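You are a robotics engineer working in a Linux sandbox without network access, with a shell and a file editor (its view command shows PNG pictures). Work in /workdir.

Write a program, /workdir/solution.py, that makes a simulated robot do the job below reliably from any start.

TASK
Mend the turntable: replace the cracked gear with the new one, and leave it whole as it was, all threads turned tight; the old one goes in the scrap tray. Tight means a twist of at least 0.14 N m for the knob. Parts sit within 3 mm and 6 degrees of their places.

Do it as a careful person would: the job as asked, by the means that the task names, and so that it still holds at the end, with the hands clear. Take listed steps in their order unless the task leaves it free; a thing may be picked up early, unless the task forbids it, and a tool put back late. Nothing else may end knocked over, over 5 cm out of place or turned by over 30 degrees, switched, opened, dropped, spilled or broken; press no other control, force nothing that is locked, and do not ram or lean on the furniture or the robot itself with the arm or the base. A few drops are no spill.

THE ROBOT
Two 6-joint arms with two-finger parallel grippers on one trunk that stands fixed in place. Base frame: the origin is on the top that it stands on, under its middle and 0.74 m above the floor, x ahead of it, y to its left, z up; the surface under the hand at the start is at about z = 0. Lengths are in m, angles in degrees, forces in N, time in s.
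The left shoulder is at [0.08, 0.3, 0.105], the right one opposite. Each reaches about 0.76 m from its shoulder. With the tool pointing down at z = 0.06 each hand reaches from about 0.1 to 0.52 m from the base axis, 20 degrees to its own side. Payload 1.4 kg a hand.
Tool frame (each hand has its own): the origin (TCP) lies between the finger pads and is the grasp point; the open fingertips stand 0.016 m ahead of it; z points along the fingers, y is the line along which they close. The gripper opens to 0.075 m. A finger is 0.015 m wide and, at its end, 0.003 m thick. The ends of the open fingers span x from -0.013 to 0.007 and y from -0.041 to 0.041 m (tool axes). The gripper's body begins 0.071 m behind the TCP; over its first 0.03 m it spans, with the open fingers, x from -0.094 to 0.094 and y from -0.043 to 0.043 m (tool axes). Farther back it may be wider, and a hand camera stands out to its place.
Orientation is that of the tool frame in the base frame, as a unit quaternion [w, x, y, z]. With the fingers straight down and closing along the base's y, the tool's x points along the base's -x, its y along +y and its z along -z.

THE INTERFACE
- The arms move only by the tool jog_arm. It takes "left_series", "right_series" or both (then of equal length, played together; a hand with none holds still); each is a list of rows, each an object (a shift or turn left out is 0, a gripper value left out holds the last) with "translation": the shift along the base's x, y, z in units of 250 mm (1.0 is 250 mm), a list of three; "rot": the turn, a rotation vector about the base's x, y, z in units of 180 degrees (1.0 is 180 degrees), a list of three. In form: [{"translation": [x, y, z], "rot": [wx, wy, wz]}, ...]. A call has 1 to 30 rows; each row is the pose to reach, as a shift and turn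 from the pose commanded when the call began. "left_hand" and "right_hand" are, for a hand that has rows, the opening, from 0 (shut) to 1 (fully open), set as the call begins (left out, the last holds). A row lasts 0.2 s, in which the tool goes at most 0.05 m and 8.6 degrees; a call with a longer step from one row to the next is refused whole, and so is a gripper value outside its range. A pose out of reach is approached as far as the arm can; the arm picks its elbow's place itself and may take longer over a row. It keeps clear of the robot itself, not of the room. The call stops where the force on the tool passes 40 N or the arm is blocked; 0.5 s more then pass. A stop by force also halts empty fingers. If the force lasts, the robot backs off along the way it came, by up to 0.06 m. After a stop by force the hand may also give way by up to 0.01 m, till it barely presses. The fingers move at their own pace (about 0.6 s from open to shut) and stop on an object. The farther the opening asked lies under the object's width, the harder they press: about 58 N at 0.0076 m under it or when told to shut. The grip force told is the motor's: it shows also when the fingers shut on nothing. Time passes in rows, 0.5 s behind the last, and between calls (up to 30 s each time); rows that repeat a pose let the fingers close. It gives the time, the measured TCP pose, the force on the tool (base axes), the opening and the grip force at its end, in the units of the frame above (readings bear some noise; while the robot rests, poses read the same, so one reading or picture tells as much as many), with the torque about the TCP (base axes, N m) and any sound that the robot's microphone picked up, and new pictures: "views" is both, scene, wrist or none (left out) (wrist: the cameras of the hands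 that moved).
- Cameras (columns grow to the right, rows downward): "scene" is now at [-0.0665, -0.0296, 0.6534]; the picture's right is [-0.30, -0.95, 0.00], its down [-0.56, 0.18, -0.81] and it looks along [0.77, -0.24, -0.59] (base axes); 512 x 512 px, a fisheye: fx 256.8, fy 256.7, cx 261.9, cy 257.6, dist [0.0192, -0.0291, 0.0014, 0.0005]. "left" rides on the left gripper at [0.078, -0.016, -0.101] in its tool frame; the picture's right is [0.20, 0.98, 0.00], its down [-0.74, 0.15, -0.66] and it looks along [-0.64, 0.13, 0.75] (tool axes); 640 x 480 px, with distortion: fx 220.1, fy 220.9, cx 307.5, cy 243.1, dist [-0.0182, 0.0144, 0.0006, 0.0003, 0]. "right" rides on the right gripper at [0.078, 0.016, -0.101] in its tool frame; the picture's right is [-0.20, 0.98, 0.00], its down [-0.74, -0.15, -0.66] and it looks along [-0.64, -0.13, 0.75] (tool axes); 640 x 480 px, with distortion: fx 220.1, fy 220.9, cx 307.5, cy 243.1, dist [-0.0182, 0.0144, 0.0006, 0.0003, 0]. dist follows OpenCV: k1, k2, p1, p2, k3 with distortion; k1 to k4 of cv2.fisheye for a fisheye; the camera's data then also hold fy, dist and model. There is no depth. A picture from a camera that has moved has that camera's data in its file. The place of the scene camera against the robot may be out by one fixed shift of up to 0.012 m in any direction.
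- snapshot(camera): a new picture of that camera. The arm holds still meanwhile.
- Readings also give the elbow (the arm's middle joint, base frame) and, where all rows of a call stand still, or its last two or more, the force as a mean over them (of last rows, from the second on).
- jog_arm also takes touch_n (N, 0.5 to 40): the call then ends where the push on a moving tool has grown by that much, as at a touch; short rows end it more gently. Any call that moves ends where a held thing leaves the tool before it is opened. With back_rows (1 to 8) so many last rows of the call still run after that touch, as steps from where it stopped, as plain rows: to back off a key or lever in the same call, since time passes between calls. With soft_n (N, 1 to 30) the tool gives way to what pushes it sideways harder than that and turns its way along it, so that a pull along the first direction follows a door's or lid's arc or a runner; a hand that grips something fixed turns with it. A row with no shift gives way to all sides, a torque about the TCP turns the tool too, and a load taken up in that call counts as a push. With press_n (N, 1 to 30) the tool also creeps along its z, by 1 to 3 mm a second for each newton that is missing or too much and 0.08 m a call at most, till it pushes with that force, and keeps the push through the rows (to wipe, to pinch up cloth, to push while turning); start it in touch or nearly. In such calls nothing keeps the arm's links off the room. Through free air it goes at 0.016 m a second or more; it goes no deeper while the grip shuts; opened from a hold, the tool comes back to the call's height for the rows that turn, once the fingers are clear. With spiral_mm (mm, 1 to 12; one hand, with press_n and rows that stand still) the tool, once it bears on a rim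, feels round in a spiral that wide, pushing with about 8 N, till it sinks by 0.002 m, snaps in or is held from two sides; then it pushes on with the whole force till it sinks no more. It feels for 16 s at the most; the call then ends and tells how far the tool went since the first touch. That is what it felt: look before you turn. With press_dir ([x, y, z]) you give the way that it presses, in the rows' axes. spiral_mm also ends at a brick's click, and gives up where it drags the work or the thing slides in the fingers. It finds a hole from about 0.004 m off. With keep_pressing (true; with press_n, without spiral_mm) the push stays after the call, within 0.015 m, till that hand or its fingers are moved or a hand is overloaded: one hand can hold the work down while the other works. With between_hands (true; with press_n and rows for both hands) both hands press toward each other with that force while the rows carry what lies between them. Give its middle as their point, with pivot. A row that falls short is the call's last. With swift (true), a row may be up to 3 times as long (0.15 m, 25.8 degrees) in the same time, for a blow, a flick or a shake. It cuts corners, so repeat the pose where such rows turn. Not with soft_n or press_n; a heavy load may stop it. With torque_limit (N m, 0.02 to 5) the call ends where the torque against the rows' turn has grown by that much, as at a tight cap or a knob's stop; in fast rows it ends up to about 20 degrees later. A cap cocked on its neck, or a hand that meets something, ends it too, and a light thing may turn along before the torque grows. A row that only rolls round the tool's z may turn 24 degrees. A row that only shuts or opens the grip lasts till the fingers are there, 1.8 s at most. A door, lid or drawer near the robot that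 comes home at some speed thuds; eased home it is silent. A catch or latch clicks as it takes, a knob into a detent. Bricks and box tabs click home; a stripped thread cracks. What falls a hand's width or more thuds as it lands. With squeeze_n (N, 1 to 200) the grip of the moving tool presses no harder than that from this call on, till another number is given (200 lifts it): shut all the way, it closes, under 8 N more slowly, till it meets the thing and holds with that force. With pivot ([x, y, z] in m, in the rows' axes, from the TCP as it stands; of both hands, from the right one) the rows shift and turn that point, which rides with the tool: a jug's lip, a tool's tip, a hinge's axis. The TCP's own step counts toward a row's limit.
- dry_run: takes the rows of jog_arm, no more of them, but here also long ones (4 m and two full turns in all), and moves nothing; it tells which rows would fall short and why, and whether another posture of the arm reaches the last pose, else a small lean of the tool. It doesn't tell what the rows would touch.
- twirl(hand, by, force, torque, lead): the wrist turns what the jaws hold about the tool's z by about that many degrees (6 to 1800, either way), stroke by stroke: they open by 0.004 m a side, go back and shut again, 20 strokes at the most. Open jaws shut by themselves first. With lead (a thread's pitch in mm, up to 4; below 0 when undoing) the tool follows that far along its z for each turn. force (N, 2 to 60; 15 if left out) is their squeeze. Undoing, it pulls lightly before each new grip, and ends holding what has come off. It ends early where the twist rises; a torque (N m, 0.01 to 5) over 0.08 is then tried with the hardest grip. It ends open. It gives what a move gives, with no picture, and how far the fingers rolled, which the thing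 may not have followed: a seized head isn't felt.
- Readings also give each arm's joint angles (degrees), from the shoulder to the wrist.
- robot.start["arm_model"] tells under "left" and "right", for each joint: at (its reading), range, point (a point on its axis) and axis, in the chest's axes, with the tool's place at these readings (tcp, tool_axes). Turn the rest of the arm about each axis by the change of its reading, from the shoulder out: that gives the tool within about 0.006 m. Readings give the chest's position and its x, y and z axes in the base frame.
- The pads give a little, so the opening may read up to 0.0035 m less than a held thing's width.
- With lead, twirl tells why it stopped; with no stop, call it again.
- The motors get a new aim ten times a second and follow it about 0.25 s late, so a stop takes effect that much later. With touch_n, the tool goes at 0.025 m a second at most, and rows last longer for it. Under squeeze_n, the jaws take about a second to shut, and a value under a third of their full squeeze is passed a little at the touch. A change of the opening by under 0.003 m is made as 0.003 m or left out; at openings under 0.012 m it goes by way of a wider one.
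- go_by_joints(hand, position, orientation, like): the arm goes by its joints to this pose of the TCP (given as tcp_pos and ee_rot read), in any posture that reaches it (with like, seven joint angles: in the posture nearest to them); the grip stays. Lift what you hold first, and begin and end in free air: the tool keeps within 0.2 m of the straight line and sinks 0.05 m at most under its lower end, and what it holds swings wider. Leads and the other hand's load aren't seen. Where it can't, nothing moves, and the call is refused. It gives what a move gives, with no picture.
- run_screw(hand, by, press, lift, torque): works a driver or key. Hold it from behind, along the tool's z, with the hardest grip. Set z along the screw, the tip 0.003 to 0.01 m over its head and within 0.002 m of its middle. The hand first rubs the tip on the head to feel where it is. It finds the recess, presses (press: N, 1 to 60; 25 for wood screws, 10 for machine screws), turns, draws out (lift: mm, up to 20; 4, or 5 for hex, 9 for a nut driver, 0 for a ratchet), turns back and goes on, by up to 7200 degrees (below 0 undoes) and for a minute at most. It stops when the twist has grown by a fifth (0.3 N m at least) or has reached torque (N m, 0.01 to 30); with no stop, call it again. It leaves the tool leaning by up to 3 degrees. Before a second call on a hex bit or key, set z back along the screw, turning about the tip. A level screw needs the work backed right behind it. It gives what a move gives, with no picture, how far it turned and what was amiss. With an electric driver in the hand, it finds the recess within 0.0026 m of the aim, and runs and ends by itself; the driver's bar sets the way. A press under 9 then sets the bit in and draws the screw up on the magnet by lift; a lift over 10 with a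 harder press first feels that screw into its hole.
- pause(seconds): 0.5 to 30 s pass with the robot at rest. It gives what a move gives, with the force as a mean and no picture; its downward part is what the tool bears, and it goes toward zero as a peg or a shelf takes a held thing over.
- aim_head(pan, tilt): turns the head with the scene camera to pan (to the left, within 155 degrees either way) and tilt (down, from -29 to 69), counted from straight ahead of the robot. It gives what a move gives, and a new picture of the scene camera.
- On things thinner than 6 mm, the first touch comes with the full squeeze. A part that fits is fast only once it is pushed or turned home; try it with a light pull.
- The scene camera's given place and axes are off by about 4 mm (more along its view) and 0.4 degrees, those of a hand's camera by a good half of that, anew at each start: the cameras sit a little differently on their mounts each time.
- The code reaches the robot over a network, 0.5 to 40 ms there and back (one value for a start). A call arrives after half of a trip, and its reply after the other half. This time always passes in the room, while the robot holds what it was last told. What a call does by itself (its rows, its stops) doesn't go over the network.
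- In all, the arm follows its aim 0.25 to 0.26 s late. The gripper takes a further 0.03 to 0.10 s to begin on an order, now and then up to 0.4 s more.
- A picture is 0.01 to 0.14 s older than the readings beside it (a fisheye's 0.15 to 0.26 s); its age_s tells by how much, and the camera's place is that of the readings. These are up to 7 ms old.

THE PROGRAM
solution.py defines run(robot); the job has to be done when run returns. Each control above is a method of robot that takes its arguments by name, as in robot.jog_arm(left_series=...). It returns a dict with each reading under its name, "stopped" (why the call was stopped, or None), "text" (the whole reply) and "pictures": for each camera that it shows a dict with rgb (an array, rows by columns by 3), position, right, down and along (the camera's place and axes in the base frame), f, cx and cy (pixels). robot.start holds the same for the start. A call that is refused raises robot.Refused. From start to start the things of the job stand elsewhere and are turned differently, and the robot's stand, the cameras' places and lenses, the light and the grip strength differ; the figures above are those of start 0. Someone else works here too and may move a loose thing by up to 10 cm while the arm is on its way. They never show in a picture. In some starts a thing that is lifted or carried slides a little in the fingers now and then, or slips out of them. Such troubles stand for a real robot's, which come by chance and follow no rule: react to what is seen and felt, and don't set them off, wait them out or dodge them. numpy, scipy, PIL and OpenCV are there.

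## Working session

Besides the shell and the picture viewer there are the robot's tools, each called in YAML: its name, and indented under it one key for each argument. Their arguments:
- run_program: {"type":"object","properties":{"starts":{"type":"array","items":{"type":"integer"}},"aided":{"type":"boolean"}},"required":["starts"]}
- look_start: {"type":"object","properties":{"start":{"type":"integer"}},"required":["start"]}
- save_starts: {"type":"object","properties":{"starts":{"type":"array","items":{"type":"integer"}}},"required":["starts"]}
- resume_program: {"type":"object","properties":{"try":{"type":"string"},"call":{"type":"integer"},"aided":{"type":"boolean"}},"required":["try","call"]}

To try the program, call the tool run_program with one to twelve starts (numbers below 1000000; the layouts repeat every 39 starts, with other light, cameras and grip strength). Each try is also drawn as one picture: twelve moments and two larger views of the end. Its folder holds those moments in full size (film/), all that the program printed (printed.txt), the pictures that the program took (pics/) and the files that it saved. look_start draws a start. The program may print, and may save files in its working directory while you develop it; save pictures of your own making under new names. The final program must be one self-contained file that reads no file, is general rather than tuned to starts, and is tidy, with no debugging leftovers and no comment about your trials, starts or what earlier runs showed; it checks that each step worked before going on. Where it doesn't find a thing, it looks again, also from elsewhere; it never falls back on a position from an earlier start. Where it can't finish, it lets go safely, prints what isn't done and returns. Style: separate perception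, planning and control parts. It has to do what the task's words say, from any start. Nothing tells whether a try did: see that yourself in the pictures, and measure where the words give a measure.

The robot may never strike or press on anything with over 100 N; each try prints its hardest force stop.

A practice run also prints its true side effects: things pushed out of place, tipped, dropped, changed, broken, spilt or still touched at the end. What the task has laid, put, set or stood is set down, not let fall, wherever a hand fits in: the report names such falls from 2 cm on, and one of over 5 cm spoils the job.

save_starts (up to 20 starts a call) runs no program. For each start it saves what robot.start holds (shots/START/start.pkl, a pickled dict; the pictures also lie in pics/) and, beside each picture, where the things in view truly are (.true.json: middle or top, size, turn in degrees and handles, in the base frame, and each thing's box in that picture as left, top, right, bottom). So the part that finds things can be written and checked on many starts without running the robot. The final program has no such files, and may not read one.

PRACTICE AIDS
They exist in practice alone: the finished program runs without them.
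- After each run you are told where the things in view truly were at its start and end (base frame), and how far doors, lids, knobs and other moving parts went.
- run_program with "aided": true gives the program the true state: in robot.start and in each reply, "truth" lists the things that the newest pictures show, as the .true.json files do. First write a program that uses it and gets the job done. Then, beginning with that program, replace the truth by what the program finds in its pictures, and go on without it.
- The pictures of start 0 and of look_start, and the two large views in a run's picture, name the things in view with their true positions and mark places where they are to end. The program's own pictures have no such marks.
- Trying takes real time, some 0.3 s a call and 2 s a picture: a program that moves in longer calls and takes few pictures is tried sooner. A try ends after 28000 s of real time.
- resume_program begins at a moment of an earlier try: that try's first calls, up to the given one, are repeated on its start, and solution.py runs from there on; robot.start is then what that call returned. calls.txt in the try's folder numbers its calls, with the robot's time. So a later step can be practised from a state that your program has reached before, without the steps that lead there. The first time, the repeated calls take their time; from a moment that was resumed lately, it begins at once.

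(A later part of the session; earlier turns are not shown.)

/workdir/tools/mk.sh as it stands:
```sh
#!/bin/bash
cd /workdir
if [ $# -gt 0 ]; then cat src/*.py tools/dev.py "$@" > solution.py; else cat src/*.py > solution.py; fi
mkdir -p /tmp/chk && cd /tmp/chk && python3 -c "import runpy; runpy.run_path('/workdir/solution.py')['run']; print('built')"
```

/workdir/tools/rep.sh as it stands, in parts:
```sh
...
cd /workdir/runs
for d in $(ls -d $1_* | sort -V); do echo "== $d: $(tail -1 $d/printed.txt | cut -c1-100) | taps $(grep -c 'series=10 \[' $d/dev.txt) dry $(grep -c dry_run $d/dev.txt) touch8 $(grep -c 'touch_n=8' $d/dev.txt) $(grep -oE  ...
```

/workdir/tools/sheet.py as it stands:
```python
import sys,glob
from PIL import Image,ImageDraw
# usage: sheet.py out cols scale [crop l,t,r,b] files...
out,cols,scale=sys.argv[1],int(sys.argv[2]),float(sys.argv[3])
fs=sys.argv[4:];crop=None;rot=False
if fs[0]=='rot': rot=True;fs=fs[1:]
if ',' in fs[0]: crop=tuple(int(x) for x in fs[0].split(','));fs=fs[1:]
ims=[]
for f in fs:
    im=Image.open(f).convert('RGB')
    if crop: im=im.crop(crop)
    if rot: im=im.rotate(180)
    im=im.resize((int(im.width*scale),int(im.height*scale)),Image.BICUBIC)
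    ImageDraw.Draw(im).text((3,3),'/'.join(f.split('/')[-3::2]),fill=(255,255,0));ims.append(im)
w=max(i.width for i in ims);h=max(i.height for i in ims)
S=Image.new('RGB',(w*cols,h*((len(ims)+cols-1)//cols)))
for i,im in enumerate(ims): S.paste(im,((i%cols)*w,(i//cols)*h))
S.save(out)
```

run_program:
  starts: [220,221,222,223,224,226,227,228,229,230,231,232]

```text
start 220: the program ran to its end; ended at 389 s after 283 calls; force stops 0; side effects: none; picture: runs/057_start220/film.png
truly, at the start (base frame, m): new gear middle [0.356, -0.398, 0.01], turned 77.0 degrees; marker platter middle [0.267, -0.158, 0.077], turned -45.0 degrees; knob middle [0.267, -0.158, 0.098], turned -45.0 degrees; scrap tray top [0.478, -0.338, 0.004], turned -4.0 degrees; scrap tray middle [0.478, -0.338, 0.014], turned -4.0 degrees; leaflet middle [0.479, -0.021, 0.133], turned -47.0 degrees; pinion middle [0.535, -0.511, 0.009], turned 45.0 degrees; rubber pad middle [0.638, -0.402, 0.012], turned -30.0 degrees; toothed rack middle [0.606, -0.491, 0.017], turned -40.0 degrees; servo middle [0.591, -0.569, 0.025], turned -33.0 degrees
truly, at the end (base frame, m): marker platter middle [0.267, -0.158, 0.077], turned -46.0 degrees; knob middle [0.267, -0.158, 0.098], turned 95.0 degrees; cracked gear middle [0.476, -0.34, 0.014], turned -84.0 degrees; scrap tray top [0.478, -0.338, 0.004], turned -4.0 degrees; scrap tray middle [0.478, -0.338, 0.014], turned -4.0 degrees; leaflet middle [0.479, -0.021, 0.133], turned -47.0 degrees; pinion middle [0.535, -0.511, 0.009], turned 45.0 degrees; toothed rack middle [0.606, -0.491, 0.017], turned -40.0 degrees; rubber pad middle [0.638, -0.402, 0.012], turned -30.0 degrees; servo middle [0.591, -0.569, 0.025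], turned -33.0 degrees
The turntable is mended.

start 221: the program ran to its end; ended at 405 s after 289 calls; force stops 0; side effects: none; picture: runs/057_start221/film.png
truly, at the start (base frame, m): new gear middle [0.307, -0.342, 0.01], turned -88.0 degrees; marker platter middle [0.267, -0.158, 0.077], turned -45.0 degrees; knob middle [0.267, -0.158, 0.098], turned -45.0 degrees; scrap tray top [0.456, -0.21, 0.004], turned -69.0 degrees; scrap tray middle [0.456, -0.21, 0.014], turned -69.0 degrees; pinion middle [0.535, -0.511, 0.009], turned 45.0 degrees; rubber pad middle [0.638, -0.402, 0.012], turned -30.0 degrees; leaflet middle [0.487, 0.064, 0.133], turned -48.0 degrees; servo middle [0.591, -0.569, 0.025], turned -33.0 degrees
truly, at the end (base frame, m): marker platter middle [0.266, -0.157, 0.077], turned -46.0 degrees; knob middle [0.267, -0.158, 0.098], turned 116.0 degrees; cracked gear middle [0.461, -0.207, 0.014], turned -65.0 degrees; scrap tray top [0.456, -0.21, 0.004], turned -69.0 degrees; scrap tray middle [0.456, -0.21, 0.014], turned -69.0 degrees; leaflet middle [0.487, 0.064, 0.133], turned -48.0 degrees; pinion middle [0.535, -0.511, 0.009], turned 45.0 degrees; rubber pad middle [0.638, -0.402, 0.012], turned -30.0 degrees; servo middle [0.591, -0.569, 0.025], turned -33.0 degrees
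The turntable is mended.

start 222: the program ran to its end; ended at 460 s after 358 calls; force stops 0; side effects: none; picture: runs/057_start222/film.png
truly, at the start (base frame, m): new gear middle [0.149, -0.195, 0.01], turned -15.0 degrees; marker platter middle [0.277, -0.1, 0.077], turned -90.0 degrees; knob middle [0.277, -0.1, 0.098], turned -90.0 degrees; scrap tray top [0.299, -0.307, 0.004], turned 7.0 degrees; scrap tray middle [0.299, -0.307, 0.014], turned 7.0 degrees; leaflet middle [0.548, -0.216, 0.133], turned -107.0 degrees; rubber pad middle [0.367, -0.535, 0.012], turned -75.0 degrees; toothed rack middle [0.282, -0.576, 0.017], turned -85.0 degrees; pinion middle [0.217, -0.54, 0.009], turned 0.0 degrees; gripper finger middle [0.377, -0.615, 0.043], turned -100.0 degrees; servo middle [0.215, -0.62, 0.025], turned -78.0 degrees
truly, at the end (base frame, m): idler wheel middle [0.277, -0.136, 0.047], turned -90.0 degrees; marker platter middle [0.277, -0.1, 0.077], turned -90.0 degrees; knob middle [0.277, -0.1, 0.098], turned -140.0 degrees; cracked gear middle [0.298, -0.308, 0.014], turned -120.0 degrees; scrap tray top [0.299, -0.307, 0.004], turned 7.0 degrees; scrap tray middle [0.299, -0.307, 0.014], turned 7.0 degrees; leaflet middle [0.548, -0.216, 0.133], turned -107.0 degrees; rubber pad middle [0.367, -0.535, 0.012], turned -75.0 degrees; pinion middle [0.217, -0.54, 0.009], turned 0.0 degrees; toothed rack middle [0.282, -0.576, 0.017], turned -85.0 degrees; gripper finger middle [0.377, -0.615, 0.043], turned -100.0 degrees; servo middle [0.215, -0.62, 0.025], turned -78.0 degrees
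Trouble at 'fit the new gear': the hand was stopped as it came down.
Trouble at 'fit the new gear': the hand was stopped as it came down.
The turntable is mended.

start 223: the program ran to its end; ended at 405 s after 296 calls; force stops 0; side effects: none; picture: runs/057_start223/film.png
truly, at the start (base frame, m): new gear middle [0.166, -0.176, 0.01], turned 152.0 degrees; marker platter middle [0.277, -0.1, 0.077], turned -90.0 degrees; knob middle [0.277, -0.1, 0.098], turned -90.0 degrees; scrap tray top [0.255, -0.298, 0.004], turned -90.0 degrees; scrap tray middle [0.255, -0.298, 0.014], turned -90.0 degrees; leaflet middle [0.597, -0.198, 0.133], turned -83.0 degrees; rubber pad middle [0.367, -0.535, 0.012], turned -75.0 degrees; toothed rack middle [0.282, -0.576, 0.017], turned -85.0 degrees; pinion middle [0.217, -0.54, 0.009], turned 0.0 degrees; gripper finger middle [0.377, -0.615, 0.043], turned -100.0 degrees; servo middle [0.215, -0.62, 0.025], turned -78.0 degrees
truly, at the end (base frame, m): idler wheel middle [0.277, -0.136, 0.047], turned -90.0 degrees; marker platter middle [0.277, -0.1, 0.077], turned -90.0 degrees; knob middle [0.277, -0.1, 0.098], turned 65.0 degrees; cracked gear middle [0.254, -0.298, 0.014], turned -132.0 degrees; scrap tray top [0.255, -0.298, 0.004], turned -90.0 degrees; scrap tray middle [0.255, -0.298, 0.014], turned -90.0 degrees; rubber pad middle [0.367, -0.535, 0.012], turned -75.0 degrees; pinion middle [0.217, -0.54, 0.009], turned 0.0 degrees; toothed rack middle [0.282, -0.576, 0.017], turned -85.0 degrees; leaflet middle [0.597, -0.198, 0.133], turned -83.0 degrees; gripper finger middle [0.377, -0.615, 0.043], turned -100.0 degrees; servo middle [0.215, -0.62, 0.025], turned -78.0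 degrees
The turntable is mended.

start 224: the program ran to its end; ended at 387 s after 283 calls; force stops 0; side effects: none; picture: runs/057_start224/film.png
truly, at the start (base frame, m): new gear middle [0.317, -0.344, 0.01], turned 146.0 degrees; marker platter middle [0.267, -0.158, 0.077], turned -45.0 degrees; knob middle [0.267, -0.158, 0.098], turned -45.0 degrees; scrap tray top [0.464, -0.318, 0.004], turned 10.0 degrees; scrap tray middle [0.464, -0.318, 0.014], turned 10.0 degrees; pinion middle [0.535, -0.511, 0.009], turned 45.0 degrees; rubber pad middle [0.638, -0.402, 0.012], turned -30.0 degrees; leaflet middle [0.436, 0.033, 0.133], turned -54.0 degrees; servo middle [0.591, -0.569, 0.025], turned -33.0 degrees; gripper finger middle [0.701, -0.451, 0.043], turned -55.0 degrees
truly, at the end (base frame, m): marker platter middle [0.266, -0.158, 0.077], turned -45.0 degrees; knob middle [0.267, -0.158, 0.098], turned 110.0 degrees; cracked gear middle [0.473, -0.319, 0.014], turned -84.0 degrees; scrap tray top [0.464, -0.318, 0.004], turned 10.0 degrees; scrap tray middle [0.464, -0.318, 0.014], turned 10.0 degrees; pinion middle [0.535, -0.511, 0.009], turned 45.0 degrees; leaflet middle [0.436, 0.033, 0.133], turned -54.0 degrees; rubber pad middle [0.638, -0.402, 0.012], turned -30.0 degrees; toothed rack middle [0.606, -0.491, 0.017], turned -40.0 degrees; servo middle [0.591, -0.569, 0.025], turned -33.0 degrees; gripper finger middle [0.701, -0.451, 0.043], turned -55.0 degrees
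The turntable is mended.

start 226: the program ran to its end; ended at 427 s after 320 calls; force stops 0; side effects: none; picture: runs/057_start226/film.png
truly, at the start (base frame, m): new gear middle [0.149, -0.197, 0.01], turned -117.0 degrees; marker platter middle [0.196, -0.087, 0.077], turned -45.0 degrees; knob middle [0.196, -0.087, 0.098], turned -45.0 degrees; scrap tray top [0.264, -0.304, 0.004], turned 88.0 degrees; scrap tray middle [0.264, -0.304, 0.014], turned 88.0 degrees; leaflet middle [0.357, 0.035, 0.133], turned -44.0 degrees; pinion middle [0.465, -0.441, 0.009], turned 45.0 degrees; rubber pad middle [0.567, -0.331, 0.012], turned -30.0 degrees; toothed rack middle [0.536, -0.42, 0.017], turned -40.0 degrees; servo middle [0.52, -0.499, 0.025], turned -33.0 degrees; gripper finger middle [0.631, -0.38, 0.043], turned -55.0 degrees; slotted cover middle [0.758, -0.486, 0.004], turned -43.0 degrees
truly, at the end (base frame, m): idler wheel middle [0.221, -0.112, 0.047], turned -45.0 degrees; marker platter middle [0.196, -0.087, 0.077], turned -45.0 degrees; knob middle [0.196, -0.087, 0.098], turned 95.0 degrees; cracked gear middle [0.262, -0.305, 0.014], turned -88.0 degrees; scrap tray top [0.264, -0.304, 0.004], turned 88.0 degrees; scrap tray middle [0.264, -0.304, 0.014], turned 88.0 degrees; leaflet middle [0.357, 0.035, 0.133], turned -44.0 degrees; toothed rack middle [0.536, -0.42, 0.017], turned -40.0 degrees; rubber pad middle [0.567, -0.331, 0.012], turned -30.0 degrees; gripper finger middle [0.631, -0.38, 0.043], turned -55.0 degrees
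Trouble at 'fit the platter': the platter slipped out of the fingers.
The turntable is mended.

start 227: the program ran to its end; ended at 407 s after 340 calls; force stops 0; side effects: none; picture: runs/057_start227/film.png
truly, at the start (base frame, m): new gear middle [0.141, 0.238, 0.01], turned 2.0 degrees; marker platter middle [0.277, 0.4, 0.077], turned -90.0 degrees; knob middle [0.277, 0.4, 0.098], turned -90.0 degrees; scrap tray top [0.329, 0.214, 0.004], turned -88.0 degrees; slotted cover middle [0.392, -0.28, 0.004], turned -88.0 degrees; scrap tray middle [0.329, 0.214, 0.014], turned -88.0 degrees; leaflet middle [0.596, -0.28, 0.133], turned -90.0 degrees; gripper finger middle [0.377, -0.115, 0.043], turned -100.0 degrees; toothed rack middle [0.302, -0.484, 0.017], turned 95.0 degrees; servo middle [0.215, -0.12, 0.025], turned -78.0 degrees; leaflet middle [0.484, 0.512, 0.133], turned -90.0 degrees; rubber pad middle [0.367, -0.035, 0.012], turned -75.0 degrees; toothed rack middle [0.282, -0.076, 0.017], turned -85.0 degrees; pinion middle [0.217, -0.04, 0.009], turned 0.0 degrees
truly, at the end (base frame, m): marker platter middle [0.277, 0.4, 0.077], turned -90.0 degrees; knob middle [0.277, 0.4, 0.098], turned 51.0 degrees; cracked gear middle [0.329, 0.213, 0.014], turned -164.0 degrees; scrap tray top [0.329, 0.214, 0.004], turned -88.0 degrees; slotted cover middle [0.392, -0.28, 0.004], turned -88.0 degrees; scrap tray middle [0.329, 0.214, 0.014], turned -88.0 degrees; leaflet middle [0.596, -0.28, 0.133], turned -90.0 degrees; gripper finger middle [0.377, -0.115, 0.043], turned -100.0 degrees; toothed rack middle [0.302, -0.484, 0.017], turned 95.0 degrees; leaflet middle [0.484, 0.512, 0.133], turned -90.0 degrees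; servo middle [0.215, -0.12, 0.025], turned -78.0 degrees; rubber pad middle [0.367, -0.035, 0.012], turned -75.0 degrees; toothed rack middle [0.282, -0.076, 0.017], turned -85.0 degrees; pinion middle [0.217, -0.04, 0.009], turned 0.0 degrees
The turntable is mended.

start 228: the program ran to its end; ended at 408 s after 290 calls; force stops 0; side effects: none; picture: runs/057_start228/film.png
truly, at the start (base frame, m): new gear middle [0.144, -0.157, 0.01], turned -138.0 degrees; marker platter middle [0.277, -0.1, 0.077], turned -90.0 degrees; knob middle [0.277, -0.1, 0.098], turned -90.0 degrees; scrap tray top [0.333, -0.268, 0.004], turned -68.0 degrees; scrap tray middle [0.333, -0.268, 0.014], turned -68.0 degrees; leaflet middle [0.56, -0.195, 0.133], turned -86.0 degrees; rubber pad middle [0.367, -0.535, 0.012], turned -75.0 degrees; toothed rack middle [0.282, -0.576, 0.017], turned -85.0 degrees; pinion middle [0.217, -0.54, 0.009], turned 0.0 degrees; gripper finger middle [0.377, -0.615, 0.043], turned -100.0 degrees; servo middle [0.215, -0.62, 0.025], turned -78.0 degrees
truly, at the end (base frame, m): idler wheel middle [0.277, -0.136, 0.047], turned -90.0 degrees; marker platter middle [0.277, -0.1, 0.077], turned -90.0 degrees; knob middle [0.277, -0.1, 0.098], turned 31.0 degrees; cracked gear middle [0.335, -0.269, 0.014], turned -127.0 degrees; scrap tray top [0.333, -0.268, 0.004], turned -68.0 degrees; scrap tray middle [0.333, -0.268, 0.014], turned -68.0 degrees; leaflet middle [0.56, -0.195, 0.133], turned -86.0 degrees; rubber pad middle [0.367, -0.535, 0.012], turned -75.0 degrees; pinion middle [0.217, -0.54, 0.009], turned 0.0 degrees; toothed rack middle [0.282, -0.576, 0.017], turned -85.0 degrees; gripper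 finger middle [0.377, -0.615, 0.043], turned -100.0 degrees; servo middle [0.215, -0.62, 0.025], turned -78.0 degrees
The turntable is mended.

start 229: the program ran to its end; ended at 462 s after 329 calls; force stops 0; side effects: none; picture: runs/057_start229/film.png
truly, at the start (base frame, m): new gear middle [0.371, -0.388, 0.01], turned -127.0 degrees; marker platter middle [0.267, -0.158, 0.077], turned -45.0 degrees; knob middle [0.267, -0.158, 0.098], turned -45.0 degrees; scrap tray top [0.475, -0.267, 0.004], turned -42.0 degrees; scrap tray middle [0.475, -0.267, 0.014], turned -42.0 degrees; pinion middle [0.535, -0.511, 0.009], turned 45.0 degrees; rubber pad middle [0.638, -0.402, 0.012], turned -30.0 degrees; leaflet middle [0.501, 0.031, 0.133], turned -55.0 degrees; servo middle [0.591, -0.569, 0.025], turned -33.0 degrees; gripper finger middle [0.701, -0.451, 0.043], turned -55.0 degrees
truly, at the end (base frame, m): marker platter middle [0.266, -0.158, 0.077], turned -45.0 degrees; knob middle [0.267, -0.158, 0.098], turned 98.0 degrees; cracked gear middle [0.478, -0.261, 0.014], turned -75.0 degrees; scrap tray top [0.475, -0.267, 0.004], turned -42.0 degrees; scrap tray middle [0.475, -0.267, 0.014], turned -42.0 degrees; pinion middle [0.535, -0.511, 0.009], turned 45.0 degrees; leaflet middle [0.501, 0.031, 0.133], turned -55.0 degrees; rubber pad middle [0.638, -0.402, 0.012], turned -30.0 degrees; servo middle [0.591, -0.569, 0.025], turned -33.0 degrees
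The turntable is mended.

start 230: the program ran to its end; ended at 397 s after 286 calls; force stops 0; side effects: none; picture: runs/057_start230/film.png
truly, at the start (base frame, m): new gear middle [0.222, -0.351, 0.01], turned 29.0 degrees; marker platter middle [0.267, -0.158, 0.077], turned -45.0 degrees; knob middle [0.267, -0.158, 0.098], turned -45.0 degrees; scrap tray top [0.463, -0.312, 0.004], turned -78.0 degrees; scrap tray middle [0.463, -0.312, 0.014], turned -78.0 degrees; pinion middle [0.535, -0.511, 0.009], turned 45.0 degrees; rubber pad middle [0.638, -0.402, 0.012], turned -30.0 degrees; leaflet middle [0.581, -0.021, 0.133], turned -38.0 degrees; servo middle [0.591, -0.569, 0.025], turned -33.0 degrees; gripper finger middle [0.701, -0.451, 0.043], turned -55.0 degrees
truly, at the end (base frame, m): marker platter middle [0.267, -0.157, 0.077], turned -45.0 degrees; knob middle [0.267, -0.158, 0.098], turned 108.0 degrees; cracked gear middle [0.466, -0.31, 0.014], turned -80.0 degrees; scrap tray top [0.463, -0.312, 0.004], turned -78.0 degrees; scrap tray middle [0.463, -0.312, 0.014], turned -78.0 degrees; leaflet middle [0.581, -0.021, 0.133], turned -38.0 degrees; rubber pad middle [0.638, -0.402, 0.012], turned -30.0 degrees; servo middle [0.591, -0.569, 0.025], turned -33.0 degrees
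The turntable is mended.

start 231: the program ran to its end; ended at 400 s after 282 calls; force stops 0; side effects: none; picture: runs/057_start231/film.png
truly, at the start (base frame, m): new gear middle [0.177, -0.136, 0.01], turned 7.0 degrees; marker platter middle [0.277, -0.1, 0.077], turned -90.0 degrees; knob middle [0.277, -0.1, 0.098], turned -90.0 degrees; scrap tray top [0.253, -0.297, 0.004], turned -91.0 degrees; scrap tray middle [0.253, -0.297, 0.014], turned -91.0 degrees; leaflet middle [0.598, -0.17, 0.133], turned -92.0 degrees; rubber pad middle [0.367, -0.535, 0.012], turned -75.0 degrees; toothed rack middle [0.282, -0.576, 0.017], turned -85.0 degrees; pinion middle [0.217, -0.54, 0.009], turned 0.0 degrees; gripper finger middle [0.377, -0.615, 0.043], turned -100.0 degrees; servo middle [0.215, -0.62, 0.025], turned -78.0 degrees
truly, at the end (base frame, m): idler wheel middle [0.277, -0.136, 0.047], turned -90.0 degrees; marker platter middle [0.277, -0.1, 0.077], turned -91.0 degrees; knob middle [0.277, -0.1, 0.098], turned 19.0 degrees; cracked gear middle [0.253, -0.301, 0.014], turned -132.0 degrees; scrap tray top [0.253, -0.297, 0.004], turned -91.0 degrees; scrap tray middle [0.253, -0.297, 0.014], turned -91.0 degrees; rubber pad middle [0.367, -0.535, 0.012], turned -75.0 degrees; pinion middle [0.217, -0.54, 0.009], turned 0.0 degrees; toothed rack middle [0.282, -0.576, 0.017], turned -85.0 degrees; leaflet middle [0.598, -0.17, 0.133], turned -92.0 degrees; gripper finger middle [0.377, -0.615, 0.043], turned -100.0 degrees; servo middle [0.215, -0.62, 0.025], turned -78.0 degrees
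The turntable is mended.

start 232: the program ran to its end; ended at 390 s after 284 calls; force stops 0; side effects: none; picture: runs/057_start232/film.png
truly, at the start (base frame, m): new gear middle [0.32, -0.358, 0.01], turned 69.0 degrees; marker platter middle [0.267, -0.158, 0.077], turned -45.0 degrees; knob middle [0.267, -0.158, 0.098], turned -45.0 degrees; scrap tray top [0.476, -0.185, 0.004], turned -39.0 degrees; scrap tray middle [0.476, -0.185, 0.014], turned -39.0 degrees; pinion middle [0.535, -0.511, 0.009], turned 45.0 degrees; rubber pad middle [0.638, -0.402, 0.012], turned -30.0 degrees; leaflet middle [0.481, 0.088, 0.133], turned -50.0 degrees; servo middle [0.591, -0.569, 0.025], turned -33.0 degrees; gripper finger middle [0.701, -0.451, 0.043], turned -55.0 degrees
truly, at the end (base frame, m): marker platter middle [0.266, -0.158, 0.077], turned -46.0 degrees; knob middle [0.267, -0.158, 0.098], turned 94.0 degrees; cracked gear middle [0.484, -0.188, 0.014], turned -63.0 degrees; scrap tray top [0.476, -0.185, 0.004], turned -39.0 degrees; scrap tray middle [0.476, -0.185, 0.014], turned -39.0 degrees; leaflet middle [0.481, 0.088, 0.133], turned -50.0 degrees; pinion middle [0.535, -0.511, 0.009], turned 45.0 degrees; rubber pad middle [0.638, -0.402, 0.012], turned -30.0 degrees; servo middle [0.591, -0.569, 0.025], turned -33.0 degrees
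The turntable is mended.
```

View /workdir/runs/057_start222/film.png

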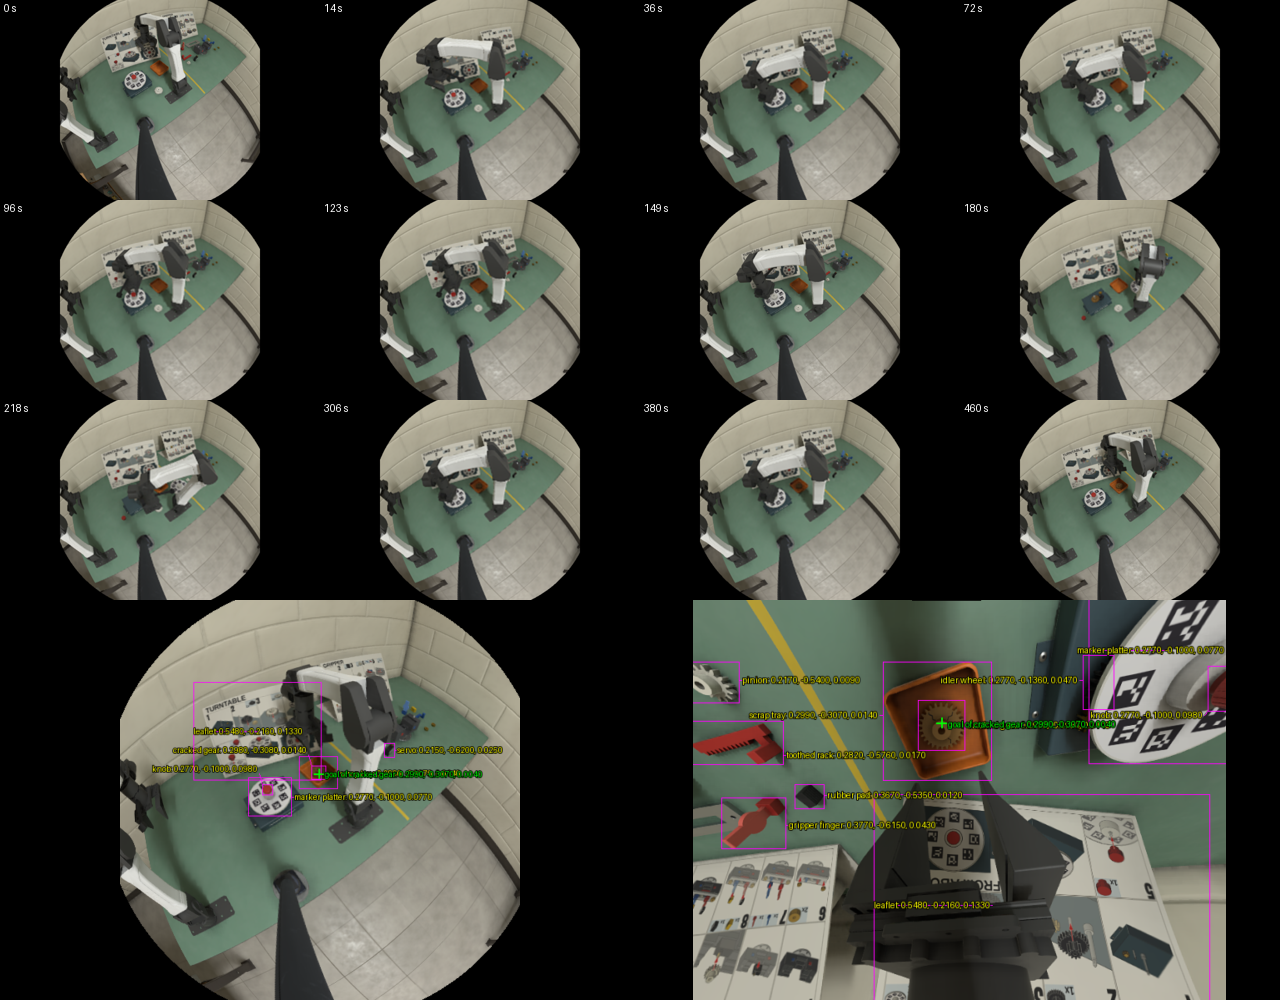

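```bash
cd /workdir; ls runs/057_start222 runs/057_start222/film; ls runs/057_start222/pics | grep png | tr '\n' ' '; echo; sed -n '175,265p' runs/057_start222/calls.txt | cut -c1-200
```

```text
runs/057_start222:
calls.txt
film
film.png
pics
printed.txt
solution.py

runs/057_start222/film:
00_0s.png
01_14s.png
02_36s.png
03_72s.png
04_96s.png
05_123s.png
06_149s.png
07_180s.png
08_218s.png
09_306s.png
10_380s.png
11_460s.png
000_left.png 000_right.png 000_scene.png 001_scene.png 002_scene.png 003_right.png 005_right.png 009_right.png 012_right.png 016_right.png 019_right.png 023_right.png 024_scene.png 028_right.png 031_right.png 130_right.png 131_scene.png 134_right.png 141_right.png 145_right.png 147_right.png 152_right.png 153_scene.png 156_right.png 163_right.png 167_right.png 169_right.png 174_right.png 175_scene.png 178_right.png 181_right.png 188_right.png 207_right.png 209_right.png 222_right.png 224_right.png 248_right.png 250_right.png 255_right.png 259_right.png 266_right.png 271_right.png 273_right.png 277_right.png 281_right.png 292_right.png 296_right.png 298_right.png 302_right.png 305_right.png 396_right.png 
175 210.2 s dry_run
176 210.3 s dry_run
177 210.4 s dry_run
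178 210.6 s dry_run
179 213.4 s jog_arm
180 213.4 s snapshot
181 214.9 s jog_arm
182 214.9 s snapshot
183 215.8 s jog_arm
184 216.7 s jog_arm
185 217.7 s jog_arm
186 218.7 s jog_arm
187 219.1 s dry_run
188 219.2 s dry_run
189 219.2 s dry_run
190 219.3 s dry_run
191 219.5 s dry_run
192 219.6 s dry_run
193 222.6 s jog_arm
194 222.6 s snapshot
195 224.0 s jog_arm
196 224.1 s snapshot
197 225.7 s jog_arm
198 226.7 s jog_arm
199 227.9 s jog_arm
200 228.8 s jog_arm
201 229.2 s dry_run
202 229.3 s dry_run
203 229.4 s dry_run
204 229.4 s dry_run
205 229.7 s dry_run
206 229.7 s dry_run
207 229.8 s dry_run
208 229.8 s dry_run
209 230.1 s dry_run
210 230.1 s dry_run
211 230.2 s dry_run
212 230.3 s dry_run
213 230.5 s dry_run
214 230.6 s dry_run
215 230.7 s dry_run
216 230.7 s dry_run
217 230.9 s dry_run
218 232.3 s jog_arm
219 232.3 s snapshot
220 233.8 s jog_arm
221 233.8 s snapshot
222 235.7 s jog_arm
223 237.4 s jog_arm
224 238.4 s jog_arm
225 240.9 s jog_arm
226 241.0 s snapshot
227 241.2 s dry_run
228 244.0 s jog_arm
229 244.0 s snapshot
230 245.9 s jog_arm
231 247.6 s jog_arm
232 249.4 s jog_arm
233 253.3 s jog_arm
234 254.2 s jog_arm
235 255.7 s jog_arm
236 255.7 s snapshot
237 256.8 s jog_arm
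238 257.2 s dry_run
239 261.0 s jog_arm
240 261.0 s snapshot
241 262.2 s jog_arm
242 262.3 s snapshot
243 264.1 s jog_arm
244 265.6 s jog_arm
245 268.3 s jog_arm
246 268.3 s snapshot
247 268.6 s dry_run
248 273.8 s jog_arm
249 273.8 s snapshot
250 275.6 s jog_arm
251 277.4 s jog_arm
252 279.1 s jog_arm
253 280.9 s jog_arm
254 283.5 s jog_arm
255 284.4 s jog_arm
256 286.4 s jog_arm
257 287.3 s jog_arm
258 288.8 s jog_arm
259 288.8 s snapshot
260 289.9 s jog_arm
261 290.3 s dry_run
262 292.3 s jog_arm
263 292.3 s snapshot
264 293.5 s jog_arm
265 293.5 s snapshot
```

```bash
cd /workdir; tools/mk.sh tools/x6.py; python3 tools/sheet.py view/a.png 3 1 runs/057_start222/pics/{188,207,209,222,224,250}_right.png; ls view | head
```

```text
built
a.png
b.png
sheet0.png
sheet1.png
sheet2.png
sheet3.png
```

run_program:
  starts: [222,227]
  aided: true

```text
start 222: the program ran to its end; ended at 430 s after 314 calls; force stops 0; side effects: none; picture: runs/058_start222/film.png
truly, at the start (base frame, m): new gear middle [0.149, -0.195, 0.01], turned -15.0 degrees; marker platter middle [0.277, -0.1, 0.077], turned -90.0 degrees; knob middle [0.277, -0.1, 0.098], turned -90.0 degrees; scrap tray top [0.299, -0.307, 0.004], turned 7.0 degrees; scrap tray middle [0.299, -0.307, 0.014], turned 7.0 degrees; leaflet middle [0.548, -0.216, 0.133], turned -107.0 degrees; rubber pad middle [0.367, -0.535, 0.012], turned -75.0 degrees; toothed rack middle [0.282, -0.576, 0.017], turned -85.0 degrees; pinion middle [0.217, -0.54, 0.009], turned 0.0 degrees; gripper finger middle [0.377, -0.615, 0.043], turned -100.0 degrees; servo middle [0.215, -0.62, 0.025], turned -78.0 degrees
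truly, at the end (base frame, m): idler wheel middle [0.277, -0.136, 0.047], turned -90.0 degrees; marker platter middle [0.277, -0.1, 0.077], turned -90.0 degrees; knob middle [0.277, -0.1, 0.098], turned 30.0 degrees; cracked gear middle [0.299, -0.308, 0.014], turned -150.0 degrees; scrap tray top [0.299, -0.307, 0.004], turned 7.0 degrees; scrap tray middle [0.299, -0.307, 0.014], turned 7.0 degrees; leaflet middle [0.548, -0.216, 0.133], turned -107.0 degrees; rubber pad middle [0.367, -0.535, 0.012], turned -75.0 degrees; pinion middle [0.217, -0.54, 0.009], turned 0.0 degrees; toothed rack middle [0.282, -0.576, 0.017], turned -85.0 degrees; gripper finger middle [0.377, -0.615, 0.043], turned -100.0 degrees; servo middle [0.215, -0.62, 0.025], turned -78.0 degrees
The turntable is mended.

start 227: the program ran to its end; ended at 447 s after 342 calls; force stops 0; side effects: none; picture: runs/058_start227/film.png
truly, at the start (base frame, m): new gear middle [0.141, 0.238, 0.01], turned 2.0 degrees; marker platter middle [0.277, 0.4, 0.077], turned -90.0 degrees; knob middle [0.277, 0.4, 0.098], turned -90.0 degrees; scrap tray top [0.329, 0.214, 0.004], turned -88.0 degrees; slotted cover middle [0.392, -0.28, 0.004], turned -88.0 degrees; scrap tray middle [0.329, 0.214, 0.014], turned -88.0 degrees; leaflet middle [0.596, -0.28, 0.133], turned -90.0 degrees; gripper finger middle [0.377, -0.115, 0.043], turned -100.0 degrees; toothed rack middle [0.302, -0.484, 0.017], turned 95.0 degrees; servo middle [0.215, -0.12, 0.025], turned -78.0 degrees; leaflet middle [0.484, 0.512, 0.133], turned -90.0 degrees; rubber pad middle [0.367, -0.035, 0.012], turned -75.0 degrees; toothed rack middle [0.282, -0.076, 0.017], turned -85.0 degrees; pinion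 middle [0.217, -0.04, 0.009], turned 0.0 degrees
truly, at the end (base frame, m): marker platter middle [0.277, 0.4, 0.077], turned -90.0 degrees; knob middle [0.277, 0.4, 0.098], turned 5.0 degrees; cracked gear middle [0.329, 0.213, 0.014], turned -165.0 degrees; scrap tray top [0.329, 0.214, 0.004], turned -88.0 degrees; slotted cover middle [0.392, -0.28, 0.004], turned -88.0 degrees; scrap tray middle [0.329, 0.214, 0.014], turned -88.0 degrees; leaflet middle [0.596, -0.28, 0.133], turned -90.0 degrees; gripper finger middle [0.377, -0.115, 0.043], turned -100.0 degrees; toothed rack middle [0.302, -0.484, 0.017], turned 95.0 degrees; leaflet middle [0.484, 0.512, 0.133], turned -90.0 degrees; servo middle [0.215, -0.12, 0.025], turned -78.0 degrees; rubber pad middle [0.367, -0.035, 0.012], turned -75.0 degrees; toothed rack middle [0.282, -0.076, 0.017], turned -85.0 degrees; pinion middle [0.217, -0.04, 0.009], turned 0.0 degrees
The turntable is mended.
```

View /workdir/view/a.png

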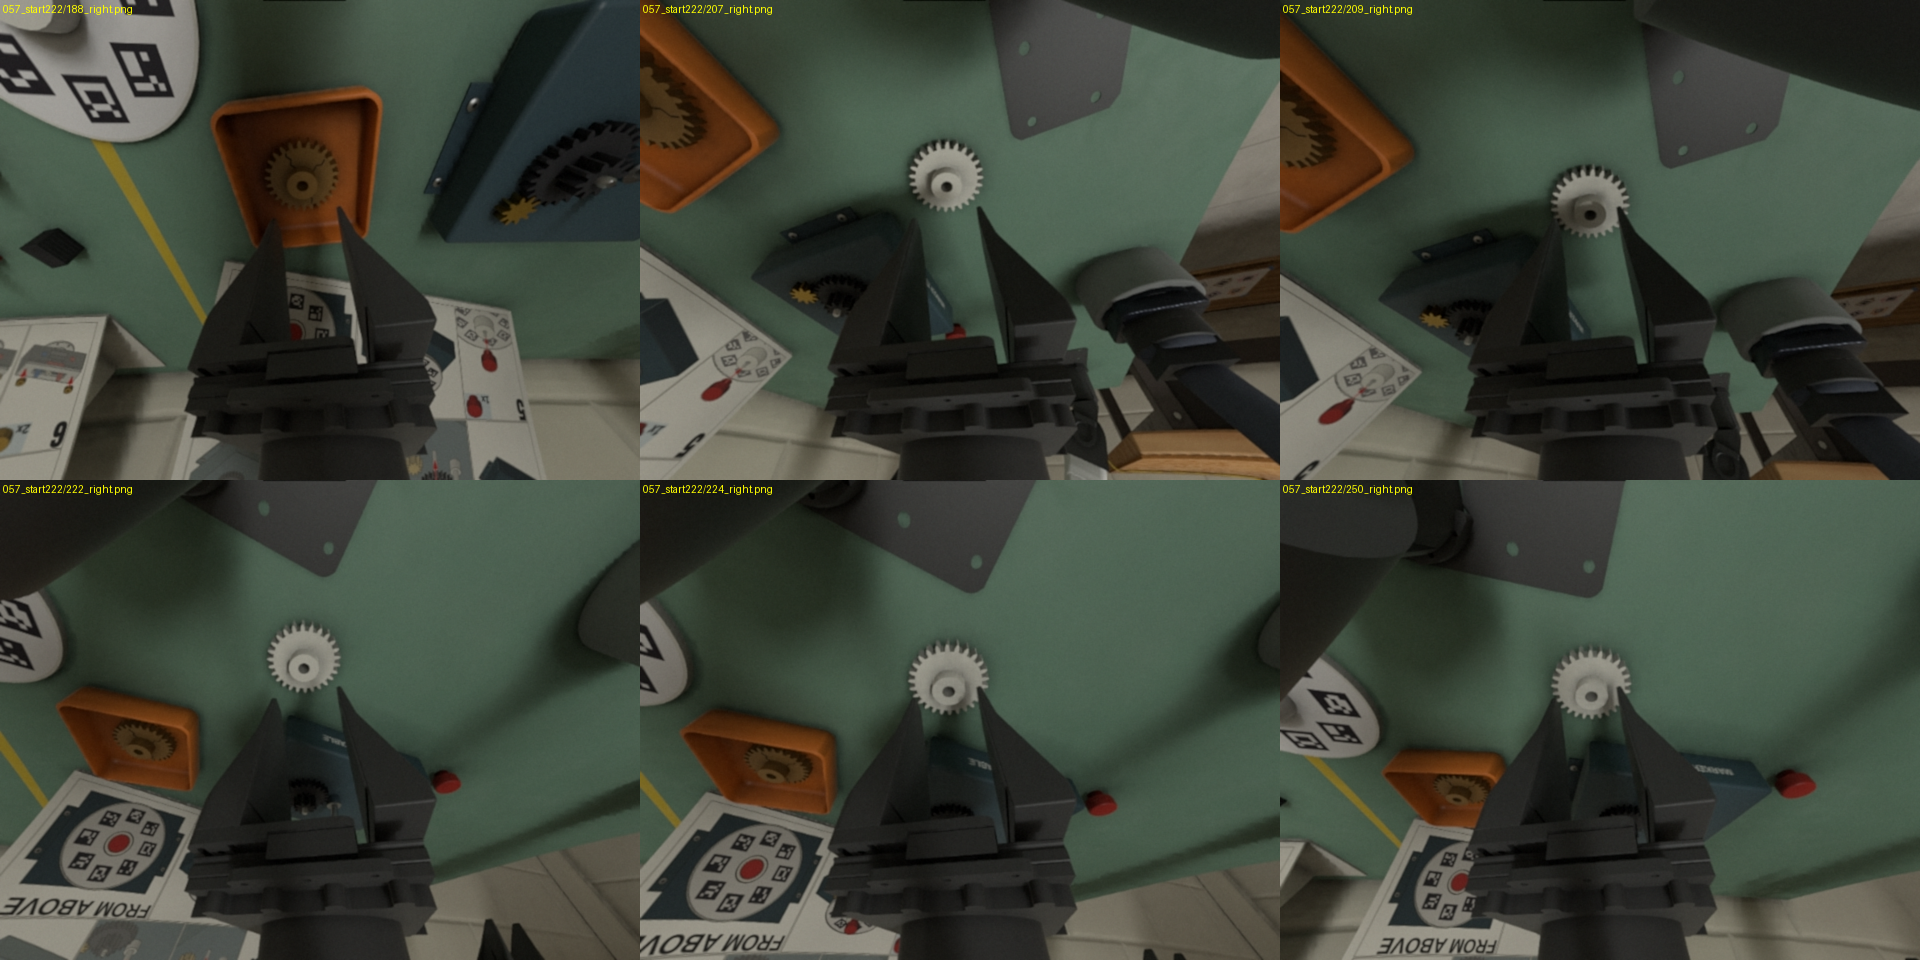

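```bash
cd /workdir; cat > solution.py <<'E'
def run(robot):
    print(robot.start.get("stopped"))
    print("\n".join(l[:400] for l in robot.start["text"].split("\n") if not l.startswith("left")))
E
sed -n '/STEP fit the new gear/,/STEP fit the platter/p' runs/058_start222/dev.txt | cut -c1-260 | head -24
```

```text
>> STEP fit the new gear 163 210s
>> CHECKPOINT 163 6
  #164 211.3s series=1 hand=0.507 [299.9 -309.4 72.5 | -13.4 -1.6 2.1] F [-0.7, 1.0, -3.3] Mz 0.03 w 37.8 0.2
  #165 dry_run right hand would fall short: row 10, 11 (row 10: the arm would meet the robot's body; short by 0.021 m and 0.0 degrees; no clear posture reaches the last pose from here; it does with the tool turned by [-15.0, -3.0, 0.0] degrees about the base a
  #166 dry_run right hand would fall short: row 12, 13 (row 12: the arm would meet the robot's body; short by 0.018 m and 0.0 degrees; no clear posture reaches the last pose from here; it does with the tool turned by [-15.0, -3.0, 0.0] degrees about the base a
  #167 dry_run right hand would fall short: row 10, 11 (row 10: the arm would meet the robot's body; short by 0.018 m and 0.0 degrees; no clear posture reaches the last pose from here; it does with the tool turned by [-15.0, -3.0, 0.0] degrees about the base a
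  #168 dry_run right hand would fall short: row 12, 13 (row 12: the arm would meet the robot's body; short by 0.018 m and 0.0 degrees; no clear posture reaches the last pose from here; it does with the tool turned by [-15.0, -3.0, 0.0] degrees about the base a
  #169 dry_run right hand would fall short: row 13, 14 (row 13: the arm would meet the robot's body; short by 0.021 m and 0.0 degrees; no clear posture reaches the last pose from here; it does with the tool turned by [-15.0, -3.0, 0.0] degrees about the base a
  #170 dry_run right hand would fall short: row 10, 11 (row 10: the arm would meet the robot's body; short by 0.015 m and 0.0 degrees; no clear posture reaches the last pose from here; it does with the tool turned by [-14.0, 5.0, 0.0] degrees about the base ax
  #171 dry_run right hand would fall short: row 12, 13 (row 12: the arm would meet the robot's body; short by 0.015 m and 0.0 degrees; no clear posture reaches the last pose from here; it does with the tool turned by [-14.0, 5.0, 0.0] degrees about the base ax
  #172 dry_run right hand would fall short: row 10, 11 (row 10: the arm would meet the robot's body; short by 0.014 m and 0.0 degrees; no clear posture reaches the last pose from here; it does with the tool turned by [-14.0, 5.0, 0.0] degrees about the base ax
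  #173 dry_run right hand would fall short: row 12, 13 (row 12: the arm would meet the robot's body; short by 0.015 m and 0.0 degrees; no clear posture reaches the last pose from here; it does with the tool turned by [-14.0, 5.0, 0.0] degrees about the base ax
  #174 dry_run right hand would fall short: row 13, 14 (row 13: the arm would meet the robot's body; short by 0.019 m and 0.0 degrees; no clear posture reaches the last pose from here; it does with the tool turned by [-14.0, 5.0, 0.0] degrees about the base ax
  #175 dry_run every row is in reach
  #176 215.2s series=9 [148.1 -187.6 71.6 | 39.2 -0.8 2.6] F [2.7, 2.1, 0.7] Mz -0.05 w 37.8 0.1
> measure new gear True [152.8 -141.0 2.7 | 1.2 0.1 -0.2] ([0.156, -0.141, 0.01], -12.0, 0)
  #178 216.3s series=1 hand=0.507 [148.1 -187.7 71.6 | 39.1 -0.8 2.5] F [0.8, 2.3, 0.8] Mz -0.02 w 37.8 0.1
  #179 dry_run every row is in reach
  #180 219.1s series=9 [153.2 -133.4 72.9 | 92.9 -1.5 1.9] F [0.7, -1.9, -0.8] Mz -0.06 w 37.8 0.0
> measure new gear True [153.9 -138.8 3.1 | 1.5 -0.0 0.0] ([0.156, -0.141, 0.01], -12.0, 0)
  #182 220.5s series=3 [155.7 -131.1 47.5 | 93.7 -1.5 1.6] F [-0.4, -0.6, 2.1] Mz -0.05 w 37.8 0.1
> measure new gear True [154.0 -138.9 2.4 | 1.2 0.0 0.1] ([0.156, -0.141, 0.01], -12.0, 0)
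  #184 222.4s series=6 [154.3 -132.0 31.7 | 94.3 -1.7 0.8] F [-0.1, -0.4, 1.9] Mz 0.0 w 37.8 0.1
  #185 223.3s series=1 hand=0.0 [154.3 -132.0 31.3 | 94.3 -1.5 0.8] F [-0.8, -3.5, 2.0] Mz 0.01 w 20.1 55.8
```

resume_program:
  try: "057_start222"
  call: 183

```text
start 222: the program ran to its end; ended at 216 s after 0 calls; force stops 0; side effects: none; picture: runs/059_start222/film.png
truly, at the start (base frame, m): new gear middle [0.149, -0.195, 0.01], turned -15.0 degrees; marker platter middle [0.277, -0.1, 0.077], turned -90.0 degrees; knob middle [0.277, -0.1, 0.098], turned -90.0 degrees; scrap tray top [0.299, -0.307, 0.004], turned 7.0 degrees; scrap tray middle [0.299, -0.307, 0.014], turned 7.0 degrees; leaflet middle [0.548, -0.216, 0.133], turned -107.0 degrees; rubber pad middle [0.367, -0.535, 0.012], turned -75.0 degrees; toothed rack middle [0.282, -0.576, 0.017], turned -85.0 degrees; pinion middle [0.217, -0.54, 0.009], turned 0.0 degrees; gripper finger middle [0.377, -0.615, 0.043], turned -100.0 degrees; servo middle [0.215, -0.62, 0.025], turned -78.0 degrees
truly, at the end (base frame, m): idler wheel middle [0.277, -0.136, 0.047], turned -90.0 degrees; new gear middle [0.149, -0.195, 0.01], turned -15.0 degrees; marker platter middle [0.203, -0.434, 0.011], turned -179.0 degrees; knob middle [0.222, 0.034, 0.011], turned -30.0 degrees; cracked gear middle [0.298, -0.308, 0.014], turned -120.0 degrees; scrap tray top [0.299, -0.307, 0.004], turned 7.0 degrees; scrap tray middle [0.299, -0.307, 0.014], turned 7.0 degrees; pinion middle [0.217, -0.54, 0.009], turned 0.0 degrees; leaflet middle [0.548, -0.216, 0.133], turned -107.0 degrees
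None
time: 215.8
right_tcp_pos: [0.1482, -0.19, 0.0471]
right_ee_rot: [-0.001, -0.684, 0.729, 0.012]
right_contact_force: [2.7, -0.7, 5.2]
right_moment: [-0.32, 0.41, 0.1]
right_width: 0.0378
right_gripper_force: 0.1
right_joint angles: [58.1, -19.0, 0.0, 138.0, 60.6, 88.6, -28.4]
right_elbow: [0.0249, -0.3559, 0.355]
right hand out of reach, approached as far as the arm can: row 1 (row 1: the arm would meet the robot's body; short by 0.008 m and 1.0 degrees)
right joints allow a turn about the tool's z of: [0.0, -90.0]
chest position: [0.0, -0.0002, 0.1049]
chest axes: [[1.0, 0.0, 0.0], [0.0, 1.0, 0.0], [0.0, 0.0, 1.0]]
head pan, tilt: [-36.1, 59.9]
```

```bash
cd /workdir; cp bak/final_c.py solution.py; grep -H "was stopped" runs/0[3-5]*/printed.txt | sed 's/runs\///; s/\/printed.txt//' | cut -c1-150; echo; grep -H "out of reach, approached" runs/0[3-5]*/dev.txt | sed 's/runs\///; s/\/dev.txt//' | cut -c1-260 | tail -12; sed -n '/def go_over/,/def rise/p' src/70_handler.py
```

```text
032_start119:Trouble at 'put the knob aside': the arm was stopped on its way.
043_start149:Trouble at 'fit the new gear': the arm was stopped on its way.
043_start149:Trouble at 'fit the new gear': the arm was stopped on its way.
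043_start149:Trouble at 'fit the new gear': the arm was stopped on its way.
043_start149:Trouble at 'fit the new gear': the hand was stopped as it came down.
043_start149:Trouble at 'fit the new gear': the arm was stopped on its way.
043_start149:Trouble at 'fit the new gear': the arm was stopped on its way.
050_start188:Trouble at 'fit the platter': the arm was stopped on its way.
050_start188:Trouble at 'fit the platter': the arm was stopped on its way.
057_start222:Trouble at 'fit the new gear': the hand was stopped as it came down.
057_start222:Trouble at 'fit the new gear': the hand was stopped as it came down.

043_start149:  #914 340.4s series=3 [127.0 287.5 54.1 | 32.7 35.2 0.8] F [-3.1, -1.3, 0.9] Mz 0.06 w 53.9 0.2 left hand out of reach, approached as far as the arm can: row 1 (row 1: the arm would meet the robot's body; short by 0.012 m and 0.0 degrees) stops s
043_start149:  #972 350.8s series=4 [137.8 282.3 64.6 | 32.3 23.4 1.1] F [4.1, -0.3, -0.1] Mz 0.1 w 37.9 0.1 left hand out of reach, approached as far as the arm can: row 2 (row 2: the arm would meet the robot's body; short by 0.014 m and 0.0 degrees) stops so
043_start149:  #974 352.5s series=2 [138.0 282.1 64.5 | 31.9 23.3 1.2] F [-2.2, 1.3, -1.1] Mz 0.07 w 53.9 0.1 left hand out of reach, approached as far as the arm can: row 1 (row 1: the arm would meet the robot's body; short by 0.008 m and 0.0 degrees) stops s
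043_start149:  #975 353.3s series=3 [138.1 282.4 64.5 | 32.0 23.3 1.2] F [-1.5, -0.5, -1.5] Mz 0.06 w 53.9 0.1 left hand out of reach, approached as far as the arm can: row 1 (row 1: the arm would meet the robot's body; short by 0.014 m and 0.0 degrees) stops 
045_start152:  #297 414.8s series=1 hand=0.6 [269.0 -153.8 111.6 | 69.3 -0.7 0.1] F [-1.0, -0.2, -0.6] Mz 0.06 w 45.1 0.0 right hand out of reach, approached as far as the arm can: row 1 (row 1: the arm can't take that pose from this posture; short by 0.0 m an
050_start188:  #240 269.0s series=4 [282.3 405.4 133.3 | 21.0 10.6 2.6] F [-3.6, -1.1, -1.8] Mz 0.04 w 38.1 51.7 left hand out of reach, approached as far as the arm can: row 3 (row 3: joint 4 at its end (1 is at the shoulder); short by 0.002 m and 4.0 degrees
050_start188:  #241 269.9s series=2 touch_n=25 [281.1 405.1 133.6 | 20.9 10.8 2.6] F [-1.8, -1.2, -2.3] Mz 0.09 w 38.1 52.0 left hand out of reach, approached as far as the arm can: row 1 (row 1: joint 4 at its end (1 is at the shoulder); short by 0.003 m and 
050_start191:  #273 374.5s series=1 hand=0.6 [269.0 -154.4 112.6 | 80.3 0.0 0.2] F [0.0, -0.3, -0.3] Mz 0.05 w 45.1 0.2 right hand out of reach, approached as far as the arm can: row 1 (row 1: the arm can't take that pose from this posture; short by 0.0 m and 
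050_start195:  #278 384.2s series=1 hand=0.6 [280.5 -99.8 110.6 | 92.7 -1.0 2.2] F [0.4, -0.3, 0.2] Mz -0.03 w 45.1 0.0 right hand out of reach, approached as far as the arm can: row 1 (row 1: the arm can't take that pose from this posture; short by 0.0 m and 
051_start201:  #276 385.0s series=1 hand=0.6 [268.3 -155.6 111.3 | 87.4 -0.1 1.0] F [-1.3, -0.9, -1.5] Mz 0.05 w 45.2 0.1 right hand out of reach, approached as far as the arm can: row 1 (row 1: the arm can't take that pose from this posture; short by 0.0 m an
054_start218:  #226 260.0s series=10 touch_n=9 [135.0 -255.7 37.6 | 1.3 3.7 1.3] F [0.3, -0.1, 0.9] Mz -0.02 w 19.1 59.9 right hand out of reach, approached as far as the arm can: row 4 (row 4: the arm would meet the robot's body; short by 0.005 m and 0.0 degr
054_start218:  #227 260.8s series=8 touch_n=9 [135.1 -255.7 37.5 | 1.3 3.7 1.3] F [0.5, 0.1, 2.4] Mz -0.01 w 19.1 60.1 right hand out of reach, approached as far as the arm can: row 1 (row 1: the arm would meet the robot's body; short by 0.004 m and 0.0 degree
    def go_over(self, stances, least):
        """Travel to above the first stance that the arm can take, and return that stance."""
        for stance in stances:
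            above = self.planner.over(stance.shifted(self.planner.outward(stance.p)), self.envelope(), self.load, least)
            if self.hand.model.solve(above)[1] > 0 and self.travel(above, [stance.shifted(UP * 0.018), stance]):
                return stance
        return None

    def rise(self, least=0.03):
```

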